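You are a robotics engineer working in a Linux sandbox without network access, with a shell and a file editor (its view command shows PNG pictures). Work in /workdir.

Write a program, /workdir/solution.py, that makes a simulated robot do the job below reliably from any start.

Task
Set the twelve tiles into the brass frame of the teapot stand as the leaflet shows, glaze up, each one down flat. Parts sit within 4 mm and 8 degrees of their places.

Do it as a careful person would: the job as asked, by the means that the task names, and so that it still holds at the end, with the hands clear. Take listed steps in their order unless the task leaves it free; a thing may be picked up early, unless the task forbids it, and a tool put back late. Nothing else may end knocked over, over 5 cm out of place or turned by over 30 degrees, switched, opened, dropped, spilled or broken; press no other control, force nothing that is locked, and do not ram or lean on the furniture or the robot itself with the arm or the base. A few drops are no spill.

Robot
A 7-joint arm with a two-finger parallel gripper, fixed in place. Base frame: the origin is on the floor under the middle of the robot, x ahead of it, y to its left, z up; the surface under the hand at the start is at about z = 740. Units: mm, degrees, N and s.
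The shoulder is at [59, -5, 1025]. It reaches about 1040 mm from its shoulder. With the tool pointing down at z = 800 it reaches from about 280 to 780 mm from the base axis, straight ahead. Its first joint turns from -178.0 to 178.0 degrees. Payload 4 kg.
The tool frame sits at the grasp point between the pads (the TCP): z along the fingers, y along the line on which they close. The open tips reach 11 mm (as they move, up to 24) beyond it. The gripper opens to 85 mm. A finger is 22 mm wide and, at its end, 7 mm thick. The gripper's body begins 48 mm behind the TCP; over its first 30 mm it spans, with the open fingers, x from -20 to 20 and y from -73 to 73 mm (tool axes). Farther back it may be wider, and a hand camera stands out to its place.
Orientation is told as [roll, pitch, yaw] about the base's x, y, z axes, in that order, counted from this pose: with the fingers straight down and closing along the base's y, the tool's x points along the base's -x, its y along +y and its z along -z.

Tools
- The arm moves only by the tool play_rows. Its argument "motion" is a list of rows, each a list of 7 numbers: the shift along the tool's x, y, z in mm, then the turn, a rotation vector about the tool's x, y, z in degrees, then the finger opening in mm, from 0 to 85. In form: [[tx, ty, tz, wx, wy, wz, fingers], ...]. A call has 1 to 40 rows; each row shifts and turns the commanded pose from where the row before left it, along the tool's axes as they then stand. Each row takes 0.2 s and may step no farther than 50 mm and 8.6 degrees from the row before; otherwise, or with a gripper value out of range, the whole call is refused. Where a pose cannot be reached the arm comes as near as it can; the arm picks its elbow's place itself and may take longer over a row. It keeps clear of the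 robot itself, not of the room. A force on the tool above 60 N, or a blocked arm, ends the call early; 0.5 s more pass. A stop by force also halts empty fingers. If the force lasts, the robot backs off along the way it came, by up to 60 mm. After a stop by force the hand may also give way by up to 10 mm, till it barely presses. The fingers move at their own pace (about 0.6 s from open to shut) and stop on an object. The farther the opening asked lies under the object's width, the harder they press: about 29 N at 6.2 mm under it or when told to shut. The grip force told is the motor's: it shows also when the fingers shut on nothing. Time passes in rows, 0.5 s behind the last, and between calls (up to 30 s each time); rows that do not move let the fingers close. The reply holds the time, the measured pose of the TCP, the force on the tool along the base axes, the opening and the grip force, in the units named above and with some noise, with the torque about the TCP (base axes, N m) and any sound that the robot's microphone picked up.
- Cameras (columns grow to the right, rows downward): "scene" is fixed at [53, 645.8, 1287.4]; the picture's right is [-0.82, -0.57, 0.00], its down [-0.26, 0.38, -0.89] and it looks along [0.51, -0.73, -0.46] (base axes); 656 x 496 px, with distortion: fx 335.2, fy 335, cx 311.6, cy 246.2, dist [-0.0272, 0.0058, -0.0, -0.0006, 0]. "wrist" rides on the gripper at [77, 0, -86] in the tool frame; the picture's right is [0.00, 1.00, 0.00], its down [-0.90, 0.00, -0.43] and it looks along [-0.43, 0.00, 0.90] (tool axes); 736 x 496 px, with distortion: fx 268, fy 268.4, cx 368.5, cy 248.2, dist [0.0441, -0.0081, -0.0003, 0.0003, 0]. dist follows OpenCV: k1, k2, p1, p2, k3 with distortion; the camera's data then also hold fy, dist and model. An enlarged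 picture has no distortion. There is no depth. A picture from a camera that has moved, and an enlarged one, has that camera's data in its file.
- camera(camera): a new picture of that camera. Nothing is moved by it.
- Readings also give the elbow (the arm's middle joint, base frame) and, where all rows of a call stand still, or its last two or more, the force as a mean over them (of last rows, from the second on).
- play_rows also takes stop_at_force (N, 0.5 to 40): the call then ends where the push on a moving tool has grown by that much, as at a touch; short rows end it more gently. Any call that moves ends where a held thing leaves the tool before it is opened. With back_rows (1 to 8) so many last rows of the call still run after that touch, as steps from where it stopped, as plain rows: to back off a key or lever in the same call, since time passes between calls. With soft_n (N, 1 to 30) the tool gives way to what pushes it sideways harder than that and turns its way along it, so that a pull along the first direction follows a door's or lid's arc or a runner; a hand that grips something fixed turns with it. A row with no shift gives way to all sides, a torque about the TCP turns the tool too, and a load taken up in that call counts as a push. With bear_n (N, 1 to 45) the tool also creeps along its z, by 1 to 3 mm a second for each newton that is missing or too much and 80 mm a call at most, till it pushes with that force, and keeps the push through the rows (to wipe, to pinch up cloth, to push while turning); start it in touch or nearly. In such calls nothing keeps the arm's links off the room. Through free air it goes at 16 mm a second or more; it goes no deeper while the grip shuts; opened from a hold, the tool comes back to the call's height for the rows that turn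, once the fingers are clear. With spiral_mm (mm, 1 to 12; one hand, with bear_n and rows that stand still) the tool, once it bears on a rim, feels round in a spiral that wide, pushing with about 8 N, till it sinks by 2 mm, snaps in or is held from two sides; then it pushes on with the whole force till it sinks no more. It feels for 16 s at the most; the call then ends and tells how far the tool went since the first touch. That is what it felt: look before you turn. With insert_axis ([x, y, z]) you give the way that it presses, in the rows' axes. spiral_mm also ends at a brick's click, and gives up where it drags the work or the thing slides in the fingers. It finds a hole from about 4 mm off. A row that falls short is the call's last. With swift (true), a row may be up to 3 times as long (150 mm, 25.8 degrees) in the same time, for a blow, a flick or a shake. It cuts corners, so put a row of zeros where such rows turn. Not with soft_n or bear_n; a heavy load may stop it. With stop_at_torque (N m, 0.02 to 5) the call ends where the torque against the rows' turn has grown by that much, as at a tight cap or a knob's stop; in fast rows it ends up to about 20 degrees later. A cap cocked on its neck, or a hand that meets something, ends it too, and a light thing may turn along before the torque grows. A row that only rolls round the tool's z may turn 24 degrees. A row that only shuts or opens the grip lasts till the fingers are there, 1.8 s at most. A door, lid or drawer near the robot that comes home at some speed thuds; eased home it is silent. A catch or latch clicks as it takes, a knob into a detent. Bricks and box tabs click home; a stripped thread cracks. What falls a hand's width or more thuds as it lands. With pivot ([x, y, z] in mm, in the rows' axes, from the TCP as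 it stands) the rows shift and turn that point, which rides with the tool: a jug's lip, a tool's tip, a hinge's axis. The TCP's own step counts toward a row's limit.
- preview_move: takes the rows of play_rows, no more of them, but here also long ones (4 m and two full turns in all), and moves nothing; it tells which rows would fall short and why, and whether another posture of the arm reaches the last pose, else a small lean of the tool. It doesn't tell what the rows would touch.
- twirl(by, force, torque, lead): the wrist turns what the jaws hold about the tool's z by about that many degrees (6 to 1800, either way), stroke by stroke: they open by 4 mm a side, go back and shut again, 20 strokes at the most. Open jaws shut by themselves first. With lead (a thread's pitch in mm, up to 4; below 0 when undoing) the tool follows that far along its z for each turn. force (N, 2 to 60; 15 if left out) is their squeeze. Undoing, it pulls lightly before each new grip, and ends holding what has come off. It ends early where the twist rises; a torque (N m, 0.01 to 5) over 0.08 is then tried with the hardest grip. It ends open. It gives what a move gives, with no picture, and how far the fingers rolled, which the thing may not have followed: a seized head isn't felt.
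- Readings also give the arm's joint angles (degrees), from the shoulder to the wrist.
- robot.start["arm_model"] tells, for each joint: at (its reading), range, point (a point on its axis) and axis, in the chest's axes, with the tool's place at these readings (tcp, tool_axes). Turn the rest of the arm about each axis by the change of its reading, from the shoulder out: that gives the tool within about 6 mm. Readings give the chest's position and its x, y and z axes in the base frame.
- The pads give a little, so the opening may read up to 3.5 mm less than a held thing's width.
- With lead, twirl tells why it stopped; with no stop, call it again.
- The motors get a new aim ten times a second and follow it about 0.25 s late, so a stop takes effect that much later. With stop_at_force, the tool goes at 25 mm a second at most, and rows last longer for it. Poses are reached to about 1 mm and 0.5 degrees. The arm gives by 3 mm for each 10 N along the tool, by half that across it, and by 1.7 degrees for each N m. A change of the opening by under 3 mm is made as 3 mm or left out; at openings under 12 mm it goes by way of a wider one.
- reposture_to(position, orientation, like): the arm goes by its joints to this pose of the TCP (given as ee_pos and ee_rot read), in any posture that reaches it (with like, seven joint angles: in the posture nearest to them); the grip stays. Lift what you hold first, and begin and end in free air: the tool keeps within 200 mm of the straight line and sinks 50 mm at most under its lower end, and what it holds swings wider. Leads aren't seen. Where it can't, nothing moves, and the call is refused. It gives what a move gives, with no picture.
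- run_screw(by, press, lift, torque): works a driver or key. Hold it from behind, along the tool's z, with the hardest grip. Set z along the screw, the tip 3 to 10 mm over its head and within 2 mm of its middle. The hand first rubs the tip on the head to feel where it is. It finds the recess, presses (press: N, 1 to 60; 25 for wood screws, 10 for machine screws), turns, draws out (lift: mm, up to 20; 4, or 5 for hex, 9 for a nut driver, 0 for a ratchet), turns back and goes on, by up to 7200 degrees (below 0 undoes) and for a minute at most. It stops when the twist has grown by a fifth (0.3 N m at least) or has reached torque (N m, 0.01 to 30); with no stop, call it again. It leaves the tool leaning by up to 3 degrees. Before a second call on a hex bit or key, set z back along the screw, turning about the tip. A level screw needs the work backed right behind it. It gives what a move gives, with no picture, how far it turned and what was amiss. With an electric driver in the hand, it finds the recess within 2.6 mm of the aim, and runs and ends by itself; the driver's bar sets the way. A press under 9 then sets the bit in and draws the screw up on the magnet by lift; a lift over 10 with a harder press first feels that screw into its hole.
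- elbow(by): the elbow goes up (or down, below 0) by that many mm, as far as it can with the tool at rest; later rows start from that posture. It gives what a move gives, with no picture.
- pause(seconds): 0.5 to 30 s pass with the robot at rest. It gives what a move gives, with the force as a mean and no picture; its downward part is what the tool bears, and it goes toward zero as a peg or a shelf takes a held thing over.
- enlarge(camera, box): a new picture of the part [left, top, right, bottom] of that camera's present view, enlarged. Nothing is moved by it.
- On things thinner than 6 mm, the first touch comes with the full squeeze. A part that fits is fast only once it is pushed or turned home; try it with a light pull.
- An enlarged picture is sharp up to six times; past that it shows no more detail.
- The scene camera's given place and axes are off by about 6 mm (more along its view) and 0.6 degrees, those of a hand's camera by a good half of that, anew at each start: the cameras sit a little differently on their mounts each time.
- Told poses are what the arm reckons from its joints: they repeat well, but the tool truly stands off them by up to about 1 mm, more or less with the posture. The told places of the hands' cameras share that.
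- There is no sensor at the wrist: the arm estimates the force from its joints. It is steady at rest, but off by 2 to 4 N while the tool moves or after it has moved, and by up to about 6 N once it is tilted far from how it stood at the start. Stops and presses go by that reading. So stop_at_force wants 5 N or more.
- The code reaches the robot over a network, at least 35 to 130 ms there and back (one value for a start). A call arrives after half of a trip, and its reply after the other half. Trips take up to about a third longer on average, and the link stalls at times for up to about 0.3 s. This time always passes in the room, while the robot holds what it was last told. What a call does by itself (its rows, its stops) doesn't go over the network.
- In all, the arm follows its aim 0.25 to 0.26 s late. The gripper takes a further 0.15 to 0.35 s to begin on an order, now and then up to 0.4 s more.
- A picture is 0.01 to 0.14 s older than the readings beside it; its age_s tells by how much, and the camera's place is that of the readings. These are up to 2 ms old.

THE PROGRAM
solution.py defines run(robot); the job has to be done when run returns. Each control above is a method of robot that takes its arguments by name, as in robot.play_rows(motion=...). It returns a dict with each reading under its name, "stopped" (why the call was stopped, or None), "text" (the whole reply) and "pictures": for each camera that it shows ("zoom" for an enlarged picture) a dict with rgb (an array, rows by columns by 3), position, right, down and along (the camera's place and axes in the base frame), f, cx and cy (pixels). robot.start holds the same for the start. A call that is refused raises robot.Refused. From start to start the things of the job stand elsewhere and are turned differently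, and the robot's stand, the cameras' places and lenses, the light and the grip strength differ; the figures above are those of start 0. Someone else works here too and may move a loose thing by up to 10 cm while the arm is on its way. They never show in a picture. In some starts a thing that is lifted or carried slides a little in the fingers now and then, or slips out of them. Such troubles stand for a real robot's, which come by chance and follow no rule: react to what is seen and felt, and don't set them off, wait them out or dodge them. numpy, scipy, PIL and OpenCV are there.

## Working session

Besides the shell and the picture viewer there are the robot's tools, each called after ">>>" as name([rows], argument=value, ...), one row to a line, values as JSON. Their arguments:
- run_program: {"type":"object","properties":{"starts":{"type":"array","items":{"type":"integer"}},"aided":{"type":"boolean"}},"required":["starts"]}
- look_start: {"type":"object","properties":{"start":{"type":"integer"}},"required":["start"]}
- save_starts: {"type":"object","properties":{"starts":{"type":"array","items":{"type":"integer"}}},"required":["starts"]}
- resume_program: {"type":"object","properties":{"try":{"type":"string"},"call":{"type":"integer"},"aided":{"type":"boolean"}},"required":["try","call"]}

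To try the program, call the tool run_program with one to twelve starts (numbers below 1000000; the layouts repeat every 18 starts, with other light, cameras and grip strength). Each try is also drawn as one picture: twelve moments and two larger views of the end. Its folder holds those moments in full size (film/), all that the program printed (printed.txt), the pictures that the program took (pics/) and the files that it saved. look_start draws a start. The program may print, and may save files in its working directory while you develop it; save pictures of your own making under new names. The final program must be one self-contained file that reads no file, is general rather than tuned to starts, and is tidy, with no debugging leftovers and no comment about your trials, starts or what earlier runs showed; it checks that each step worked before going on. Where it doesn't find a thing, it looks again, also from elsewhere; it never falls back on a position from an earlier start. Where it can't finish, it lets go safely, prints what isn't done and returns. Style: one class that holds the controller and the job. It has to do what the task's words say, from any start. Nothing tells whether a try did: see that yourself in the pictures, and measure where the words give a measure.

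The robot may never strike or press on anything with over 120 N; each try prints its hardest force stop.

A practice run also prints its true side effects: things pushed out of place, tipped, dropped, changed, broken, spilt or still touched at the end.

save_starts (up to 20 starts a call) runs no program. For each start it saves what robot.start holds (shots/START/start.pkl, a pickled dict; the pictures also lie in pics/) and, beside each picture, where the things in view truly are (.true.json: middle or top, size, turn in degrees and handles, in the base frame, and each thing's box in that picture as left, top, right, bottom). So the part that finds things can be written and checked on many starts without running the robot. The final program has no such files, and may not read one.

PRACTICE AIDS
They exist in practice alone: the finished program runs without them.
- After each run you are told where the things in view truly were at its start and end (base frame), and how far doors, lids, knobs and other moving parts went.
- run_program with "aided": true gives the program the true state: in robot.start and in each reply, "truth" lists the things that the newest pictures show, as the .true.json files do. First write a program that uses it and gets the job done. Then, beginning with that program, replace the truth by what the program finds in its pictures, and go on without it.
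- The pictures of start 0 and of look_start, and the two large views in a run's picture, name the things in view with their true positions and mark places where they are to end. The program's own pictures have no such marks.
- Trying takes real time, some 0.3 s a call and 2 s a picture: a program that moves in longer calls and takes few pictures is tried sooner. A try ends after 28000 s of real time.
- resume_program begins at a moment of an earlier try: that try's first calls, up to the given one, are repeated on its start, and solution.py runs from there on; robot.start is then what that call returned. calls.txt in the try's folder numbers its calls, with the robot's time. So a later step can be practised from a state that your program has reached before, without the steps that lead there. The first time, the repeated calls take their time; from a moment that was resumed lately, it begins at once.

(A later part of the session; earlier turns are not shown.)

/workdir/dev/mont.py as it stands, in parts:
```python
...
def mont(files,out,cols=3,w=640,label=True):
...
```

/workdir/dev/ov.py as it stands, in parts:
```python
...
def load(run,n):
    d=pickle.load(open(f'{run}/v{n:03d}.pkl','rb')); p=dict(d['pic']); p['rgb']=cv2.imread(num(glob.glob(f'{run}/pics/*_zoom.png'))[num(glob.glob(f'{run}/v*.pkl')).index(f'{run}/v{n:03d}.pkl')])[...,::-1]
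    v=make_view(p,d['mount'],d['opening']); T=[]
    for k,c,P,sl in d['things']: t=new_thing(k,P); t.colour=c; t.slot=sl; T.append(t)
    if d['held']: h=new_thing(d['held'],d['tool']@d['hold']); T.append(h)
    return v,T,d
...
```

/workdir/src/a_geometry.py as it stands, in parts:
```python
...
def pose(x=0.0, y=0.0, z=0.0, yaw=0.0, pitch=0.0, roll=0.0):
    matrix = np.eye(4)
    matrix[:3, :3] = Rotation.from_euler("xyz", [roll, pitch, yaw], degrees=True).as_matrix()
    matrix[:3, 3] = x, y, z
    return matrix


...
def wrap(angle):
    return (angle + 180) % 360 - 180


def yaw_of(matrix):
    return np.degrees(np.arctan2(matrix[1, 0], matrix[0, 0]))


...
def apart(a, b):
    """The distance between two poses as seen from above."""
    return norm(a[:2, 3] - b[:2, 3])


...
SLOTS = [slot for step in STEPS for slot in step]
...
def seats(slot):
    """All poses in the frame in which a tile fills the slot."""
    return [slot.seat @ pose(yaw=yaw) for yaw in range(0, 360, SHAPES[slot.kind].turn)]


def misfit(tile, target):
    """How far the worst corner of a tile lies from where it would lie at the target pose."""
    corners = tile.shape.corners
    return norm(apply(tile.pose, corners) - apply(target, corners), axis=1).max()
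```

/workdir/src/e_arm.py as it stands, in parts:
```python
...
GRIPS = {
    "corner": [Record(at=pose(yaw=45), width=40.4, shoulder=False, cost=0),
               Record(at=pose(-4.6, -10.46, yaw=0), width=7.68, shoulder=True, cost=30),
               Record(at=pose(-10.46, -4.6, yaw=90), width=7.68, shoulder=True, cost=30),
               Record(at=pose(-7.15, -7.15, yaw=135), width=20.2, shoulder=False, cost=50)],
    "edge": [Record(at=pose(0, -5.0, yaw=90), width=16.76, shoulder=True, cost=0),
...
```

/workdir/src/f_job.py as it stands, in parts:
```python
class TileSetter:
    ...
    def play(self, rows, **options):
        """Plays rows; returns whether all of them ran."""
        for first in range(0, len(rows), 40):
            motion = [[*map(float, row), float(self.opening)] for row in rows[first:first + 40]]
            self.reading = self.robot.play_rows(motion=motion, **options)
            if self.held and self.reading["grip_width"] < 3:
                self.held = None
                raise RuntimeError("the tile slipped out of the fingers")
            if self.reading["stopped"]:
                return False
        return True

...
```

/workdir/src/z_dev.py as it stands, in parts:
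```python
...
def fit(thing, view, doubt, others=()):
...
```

View /workdir/runs/010_start0/film.png

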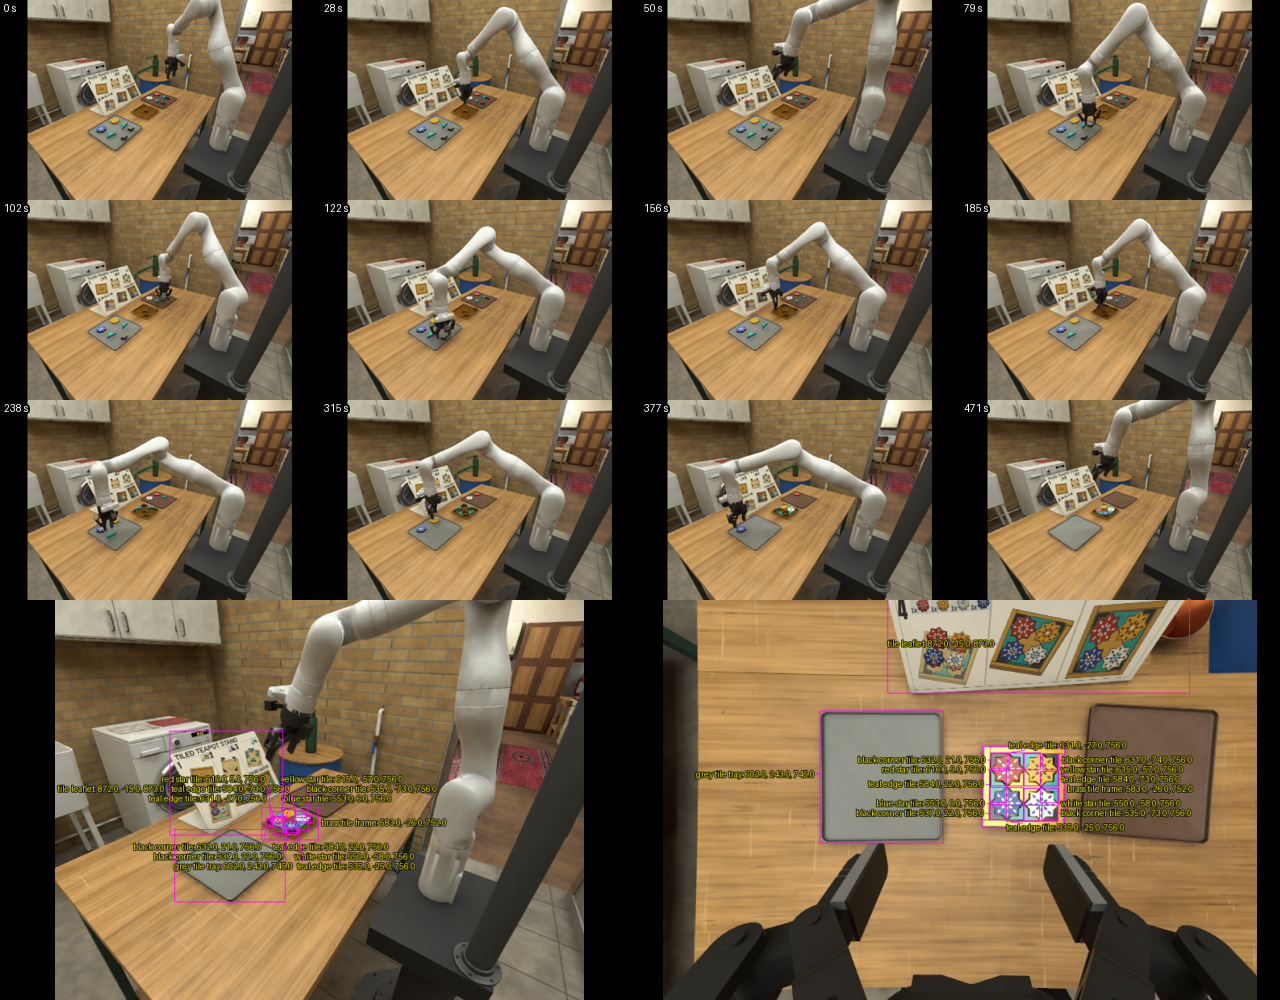

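```bash
cd /workdir && awk '/TOOK yellow/,/CHECK white/' runs/010*/log.txt | sed 's/ q \[.*el [0-9]*//; s/play_rows/P/' | cut -c1-170
```

```text
[212 321s] TOOK yellow (669.13 189.83 759.00 y12.4 t0.0) grip 55.0 cost -25 lean 0 hold [-0.57 -0.31 12.4 ]
[213 321s] P 11  [615.2, -58.3, 798.8] [-0.1, 0.0, -158.3] w 55.7 f [-1.1, 1.3, -1.7]   3.8
[213 324s] drift [ 0.47 0.64 0.49 -0.01 0.09 0.07]
[214 324s] fit see_frame frame 0.78 (583.15 -26.01 763.88 y-90.9 t0.1) d [-0. 0.11 -0.02 -0.09 -0.08 0.02] 
[215 324s] fit fit_level star 0.88 (614.81 -58.67 786.42 y-1.6 t0.1) d [ 0.27 -0.46 0.02 -0.09 0.1 -0.66] SEAT [ 0.85 -0.88 22.54 -0.06 0.02 -0.74]
[215 324s] fit fit_level star 0.87 (614.79 -58.68 786.40 y-1.6 t0.1) d [-0.02 -0.01 0. -0.01 0.01 -0.01] SEAT [ 0.83 -0.89 22.52 0.02 -0.07 -0.75]
[216 324s] P 3 F [614.8, -57.0, 792.6] [-0.2, 0.0, -157.5] w 55.7 f [-1.2, 0.2, -1.2]   1.6
[216 326s] drift [ 0.52 -0.2 0.67 0.09 0.08 -0.05]
[217 326s] P 4 F [614.8, -57.1, 792.7] [-0.2, 0.0, -157.5] w 55.7 f [-1.3, 0.8, -1.0]   1.6
[217 327s] drift [ 0.49 -0.11 0.57 0.09 0.08 -0.05]
[218 327s] P 4 F [614.5, -57.4, 793.0] [-0.2, 0.0, -157.5] w 55.7 f [-1.3, 1.2, -1.0]   1.6
[218 329s] drift [ 0.09 0.05 0.27 0.09 0.08 -0.05]
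[219 329s] P 4 F [614.4, -57.6, 783.8] [-0.2, 0.0, -157.5] w 55.7 f [-1.2, 1.3, -0.9]   1.8
[219 330s] drift [-0.07 0.2 0.47 0.09 0.08 -0.05]
[220 330s] fit see_frame frame 0.87 (583.11 -26.28 764.06 y-90.9 t0.1) d [ 0.27 -0.04 0.19 -0.06 -0.1 0. ] 
[221 330s] fit fit_level star 0.91 (613.99 -58.41 771.72 y-0.7 t0.1) d [ 0.01 -0.45 0.32 -0.12 0.09 0.12] SEAT [ 0.06 -0.37 7.66 -0.01 0.06 0.16]
[221 330s] fit fit_level star 0.91 (613.76 -58.53 771.41 y-0.7 t0.1) d [-0.23 -0.12 0.01 -0.02 0.01 -0. ] SEAT [-0.17 -0.49 7.35 0.1 -0.02 0.16]
[222 330s] P 4 F [614.5, -57.6, 783.7] [-0.2, 0.0, -157.5] w 55.7 f [-0.6, 1.1, -1.1]   2.1
[222 332s] drift [-0.27 0.44 0.1 0.08 0.06 -0.16]
[223 332s] P 4 F [614.3, -57.0, 784.3] [-0.2, 0.0, -158.0] w 55.7 f [-0.8, 1.6, -1.3]   2.2
[223 333s] drift [-0.23 -0.19 -0.5 0.08 0.06 0.34]
[224 333s] P 3  [614.5, -56.8, 784.4] [-0.1, 0.0, -157.9] w 62.3 f [-0.6, 1.4, -0.6]   1.9
[225 335s] P 4  [614.5, -56.5, 796.4] [-0.1, 0.0, -158.0] w 62.3 f [-0.8, 2.3, -0.8]   1.0
[225 336s] drift [ 0.24 -0.5 -0.4 -0.05 0.04 0.2 ]
[226 336s] P 3  [614.3, -57.5, 824.2] [-0.1, 0.0, -158.0] w 85.1 f [-0.9, 1.8, -0.3]   0.9
[226 337s] drift [-0.42 0.55 -0.04 -0.03 0.02 0.12]
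[227 337s] fit see_frame frame 0.91 (583.10 -26.09 763.91 y-90.8 t0.1) d [-0.19 -0.01 -0.15 -0.1 0.07 0.01] 
[228 337s] fit fit_level star 0.95 (615.21 -56.91 764.29 y0.3 t0.1) d [1.25 1.15 0.23 0.04 0.11 1.2 ] SEAT [1.26 0.96 0.38 0.04 0.11 1.18]
[228 337s] fit fit_level star 0.95 (615.09 -56.95 764.07 y0.4 t0.0) d [-0.11 -0.05 0. 0. 0.01 0.02] SEAT [1.15 0.91 0.15 0. 0.01 1.2 ]
[228 337s] CHECK yellow False misfit 2.09
[229 337s] P 9  [680.0, -212.8, 807.8] [0.1, -0.2, 143.6] w 67.3 f [-1.3, 1.7, -0.3]   6.6
[229 349s] drift [ 0.32 -0.11 0. -0.1 -0.2 -0.1 ]
[230 349s] fit fit_level star 0.97 (680.35 -213.64 759.47 y31.0 t0.1) d [ 0.09 -1.16 0.47 0.1 -0.1 -0.02] 
[230 349s] fit fit_level star 0.96 (680.12 -213.48 759.01 y31.0 t0.0) d [-0.11 0.25 0.01 0.01 -0.01 0.03] 
[231 349s] P 3  [680.6, -213.5, 788.1] [0.1, -0.1, 143.7] w 67.3 f [-1.1, 1.2, -0.2]   1.0
[231 350s] drift [ 0.39 -0.27 -0.29 -0.11 -0.09 -0.19]
[232 350s] P 7 F [680.5, -213.2, 771.8] [0.1, -0.1, 143.7] w 67.3 f [-1.6, 1.0, 0.7]   1.8
[232 352s] drift [ 0.13 -0.45 0.01 -0.11 -0.09 -0.19]
[233 352s] P 3  [680.2, -213.5, 771.9] [-0.2, 0.4, 143.6] w 55.7 f [-1.7, 1.0, 0.2]   2.5
[234 354s] P 4  [679.8, -213.0, 799.4] [-0.2, 0.3, 143.6] w 55.7 f [0.2, 0.8, -2.0]   1.8
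[234 355s] drift [-0.6 -0.02 0.11 0.23 0.34 -0.01]
[234 355s] TOOK white (680.12 -213.48 759.01 y31.0 t0.0) grip 55.0 cost -25 lean 0 hold [-0.16 0.08 12.89]
[235 355s] P 9  [551.4, -56.8, 799.2] [-0.4, 0.5, 156.7] w 55.7 f [-0.1, 1.0, -0.8]   3.4
[235 358s] drift [-0.07 -0.1 0.6 0.21 0.09 0.05]
[236 358s] fit see_frame frame 0.83 (583.20 -26.26 763.82 y-90.8 t0.1) d [ 0.18 0.1 -0.09 0.06 0.11 0.02] 
[237 358s] fit fit_level star 0.95 (551.90 -57.07 787.12 y44.3 t0.4) d [ 0.19 -0.59 0.81 -0.39 0.07 0.19] SEAT [ 0.36 -0.28 23.3 -0.39 -0.16 0.12]
[237 358s] fit fit_level star 0.92 (551.33 -56.85 786.32 y44.2 t0.2) d [-0.27 0.56 0.01 -0.03 0.01 -0.06] SEAT [ 0.09 0.27 22.5 -0.04 -0.22 0.06]
[238 358s] P 3 F [551.8, -57.2, 793.6] [-0.3, 0.5, 156.7] w 55.7 f [0.3, 0.7, -0.2]   1.7
[238 359s] drift [ 0.28 0.06 0.1 0.09 0.12 -0.06]
[239 359s] P 4 F [552.1, -57.1, 784.4] [-0.3, 0.5, 156.7] w 55.7 f [-0.2, 0.8, 0.5]   1.8
[239 361s] drift [ 0.51 -0.15 0.3 0.09 0.12 -0.06]
[240 361s] fit see_frame frame 0.88 (583.03 -26.07 763.73 y-90.8 t0.2) d [-0.2 -0.17 -0.1 -0.14 0.16 0.01] 
[241 361s] fit fit_level star 0.95 (552.15 -57.15 771.91 y44.3 t0.4) d [ 0.11 -0.07 0.38 -0.37 0.09 0.1 ] SEAT [ 0.45 -0.76 8.18 -0.45 -0.04 0.15]
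[241 361s] fit fit_level star 0.94 (551.88 -57.05 771.53 y44.3 t0.2) d [-0.13 0.26 0. -0.04 0.01 -0.07] SEAT [ 0.33 -0.5 7.8 -0.11 -0.12 0.08]
[242 361s] P 4 F [551.7, -56.8, 784.7] [0.1, 0.2, 156.7] w 55.7 f [-0.6, 1.3, -0.1]   1.9
[242 362s] drift [ 0.07 -0.21 -0.3 -0.33 -0.15 -0.08]
[243 362s] P 3  [551.8, -56.8, 784.9] [0.1, 0.3, 156.7] w 63.6 f [-0.6, 1.2, 0.5]   1.5
[244 364s] P 4  [551.4, -56.5, 796.7] [0.1, 0.2, 156.7] w 63.6 f [-0.5, 1.9, -1.1]   1.0
[244 365s] drift [-0.35 -0.28 -0.18 -0.2 -0.09 -0.05]
[245 365s] P 3  [551.3, -57.1, 824.5] [0.1, 0.3, 156.7] w 85.1 f [-0.4, 0.8, -0.4]   0.8
[245 366s] drift [-0.07 0.42 0.09 -0.12 0.05 -0.03]
[246 366s] fit see_frame frame 0.92 (583.22 -26.20 763.74 y-90.9 t0.1) d [ 0.13 0.19 0.02 -0.03 0.08 -0.07] 
[247 366s] fit fit_level star 0.95 (550.56 -58.51 764.82 y43.7 t0.1) d [-1.64 -0.63 1.09 0.07 0.01 -0.53] SEAT [-1.68 -0.46 1.07 0.07 0.01 -0.46]
[247 366s] fit fit_level star 0.94 (550.01 -58.31 763.74 y43.7 t0.0) d [-0.26 0.53 0.01 0.01 0. 0.01] SEAT [-1.93 0.07 -0.01 0.01 0. -0.45]
[247 366s] CHECK white False misfit 2.17
```

```bash
cd /workdir && python3 dev/ov.py 010 3 215 216 221 222 227 228 2>&1 | tail -3; grep "fit" runs/010*/log.txt | awk '{print $1}' | sort -u | tr -d '[' | sort -n | sed -n '1,200p' | tr '\n' ' '
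```

```text
    d=pickle.load(open(f'{run}/v{n:03d}.pkl','rb')); p=dict(d['pic']); p['rgb']=cv2.imread(num(glob.glob(f'{run}/pics/*_zoom.png'))[num(glob.glob(f'{run}/v*.pkl')).index(f'{run}/v{n:03d}.pkl')])[...,::-1]
                  ~~~~^^^^^^^^^^^^^^^^^^^^^^^^^^^^
FileNotFoundError: [Errno 2] No such file or directory: 'runs/010_start0/v216.pkl'
6 8 10 12 19 21 23 35 41 42 45 46 53 54 56 62 63 66 67 72 73 75 81 82 85 86 91 92 94 100 101 105 106 111 112 114 120 121 128 129 137 138 140 146 147 150 151 158 159 161 167 168 173 174 179 180 182 188 189 196 197 205 206 208 214 215 220 221 227 228 230 236 237 240 241 246 247 249 255 256 259 260 265 266 268 274 275 278 279 286 287 290 292 297 299 304 306 
```

```bash
cd /workdir && cat > dev/allfit.py <<'EOF'
# python3 dev/allfit.py RUN n... : fits every tile in the frame on these pictures
from ov import *
run=glob.glob(f'runs/{sys.argv[1]}*')[0]; ims=[]
for n in map(int,sys.argv[2:]):
    v,T,d=load(run,n); fr=[t for t in T if t.kind=='frame'][0]; ts=[t for t in T if t.kind in GRIPS and apart(t.pose,fr.pose)<90]
    fit(fr,v,(1.5,1,.15,.7),ts); out=[]
    for t in ts:
        t.pose=pose(*t.pose[:2,3],t.pose[2,3] if t.pose[2,3]>fr.pose[2,3]+3 else fr.pose[2,3],yaw_of(t.pose))
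        fit(t,v,(1.2,.05,.05,2),[x for x in T if x is not t])
        q=min((q for sl in SLOTS if sl.kind==t.kind for q in seats(sl)),key=lambda q:misfit(t,fr.pose@q)); L=inv(fr.pose)@t.pose
        out.append(f"{t.kind[0]}({q[0,3]:.0f},{q[1,3]:.0f}) {L[0,3]-q[0,3]:+.1f},{L[1,3]-q[1,3]:+.1f},{wrap(yaw_of(L)-yaw_of(q)):+.1f} s{t.score:.2f}")
    print(n,' | '.join(sorted(out)))
    ims.append(cv2.resize((v.image**2).astype(np.uint8)[...,::-1],None,fx=1.3,fy=1.3,interpolation=cv2.INTER_CUBIC))
mont(ims,'my/m1.png',2,950)
EOF
python3 dev/allfit.py 010 205 220 227 246 265 286
```

```text
205 c(-48,-48) +0.2,+0.7,+0.0 s0.94 | c(-48,48) -0.5,-0.1,-0.1 s0.95 | c(48,-48) -0.3,+0.2,-0.4 s0.95 | c(48,48) +0.3,+0.9,+0.1 s0.96 | e(-47,0) -0.6,+0.2,-0.0 s0.93 | e(0,-47) -0.6,-0.3,+0.1 s0.97 | e(0,47) +0.4,+1.4,-0.2 s0.98 | e(47,-0) +0.9,+0.4,+0.1 s0.93
220 c(-48,-48) -0.5,-2.7,+2.2 s0.00 | c(-48,48) -0.7,-0.6,-0.1 s0.94 | c(48,-48) -0.3,-0.2,+0.7 s0.00 | c(48,48) +0.1,+0.6,+1.1 s0.71 | e(-47,0) -0.6,-0.6,-0.1 s0.93 | e(0,-47) +0.3,-0.9,-0.9 s0.00 | e(0,47) +0.5,+0.6,-0.0 s0.93 | e(47,-0) +0.9,-0.5,+0.2 s0.92 | s(31,31) +0.5,-0.2,+0.1 s0.85
227 c(-48,-48) +0.3,+0.1,+0.0 s0.97 | c(-48,48) -0.7,-0.5,-0.2 s0.94 | c(48,-48) -0.6,-0.1,-0.3 s0.97 | c(48,48) +0.2,+0.5,+0.1 s0.94 | e(-47,0) -0.6,-0.5,+0.0 s0.94 | e(0,-47) -0.5,-1.1,+0.1 s0.95 | e(0,47) +0.1,+0.7,-0.2 s0.92 | e(47,-0) +0.7,-0.1,+0.1 s0.95 | s(31,31) -0.9,+1.1,+1.2 s0.95
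246 c(-48,-48) +0.3,+0.1,+0.7 s0.95 | c(-48,48) -0.9,-0.1,+0.3 s0.95 | c(48,-48) +0.5,-0.2,+0.1 s0.87 | c(48,48) +0.1,+1.0,-0.7 s0.73 | e(-47,0) -0.8,-0.4,+0.1 s0.96 | e(0,-47) -0.7,-0.8,+0.2 s0.93 | e(0,47) -0.3,+1.1,-0.1 s0.91 | e(47,-0) +0.4,+1.3,-0.7 s0.94 | s(31,-31) +1.3,-1.2,-0.5 s0.94 | s(31,31) -1.2,+1.2,+1.2 s0.89
265 c(-48,-48) +0.5,+0.3,+0.3 s0.93 | c(-48,48) -0.3,-0.0,-0.2 s0.85 | c(48,-48) -0.4,-0.2,+0.8 s0.91 | c(48,48) +0.1,+0.7,-0.1 s0.84 | e(-47,0) -0.7,-0.3,-0.2 s0.91 | e(0,-47) -0.5,-0.5,-0.0 s0.92 | e(0,47) +0.2,+1.0,-0.5 s0.94 | e(47,-0) +0.5,+1.5,-0.8 s0.96 | s(-31,-31) -0.5,+0.2,+1.5 s0.92 | s(31,-31) +1.4,-1.1,-0.5 s0.95 | s(31,31) -0.8,+1.3,+1.1 s0.96
286 c(-48,-48) +0.4,+0.2,+0.4 s0.84 | c(-48,48) +0.2,-0.2,-0.0 s0.83 | c(48,-48) +0.3,-0.2,+0.1 s0.88 | c(48,48) +0.1,+0.6,+0.2 s0.91 | e(-47,0) -0.4,-0.5,+0.1 s0.89 | e(0,-47) -0.5,-0.9,+0.0 s0.96 | e(0,47) +0.2,+0.7,-0.0 s0.96 | e(47,-0) +0.4,+1.3,-0.6 s0.96 | s(-31,-31) -0.5,-0.0,+1.6 s0.95 | s(-31,31) -0.3,+0.9,+1.2 s0.91 | s(31,-31) +1.6,-1.1,-0.5 s0.95 | s(31,31) -0.9,+1.2,+1.2 s0.96
```

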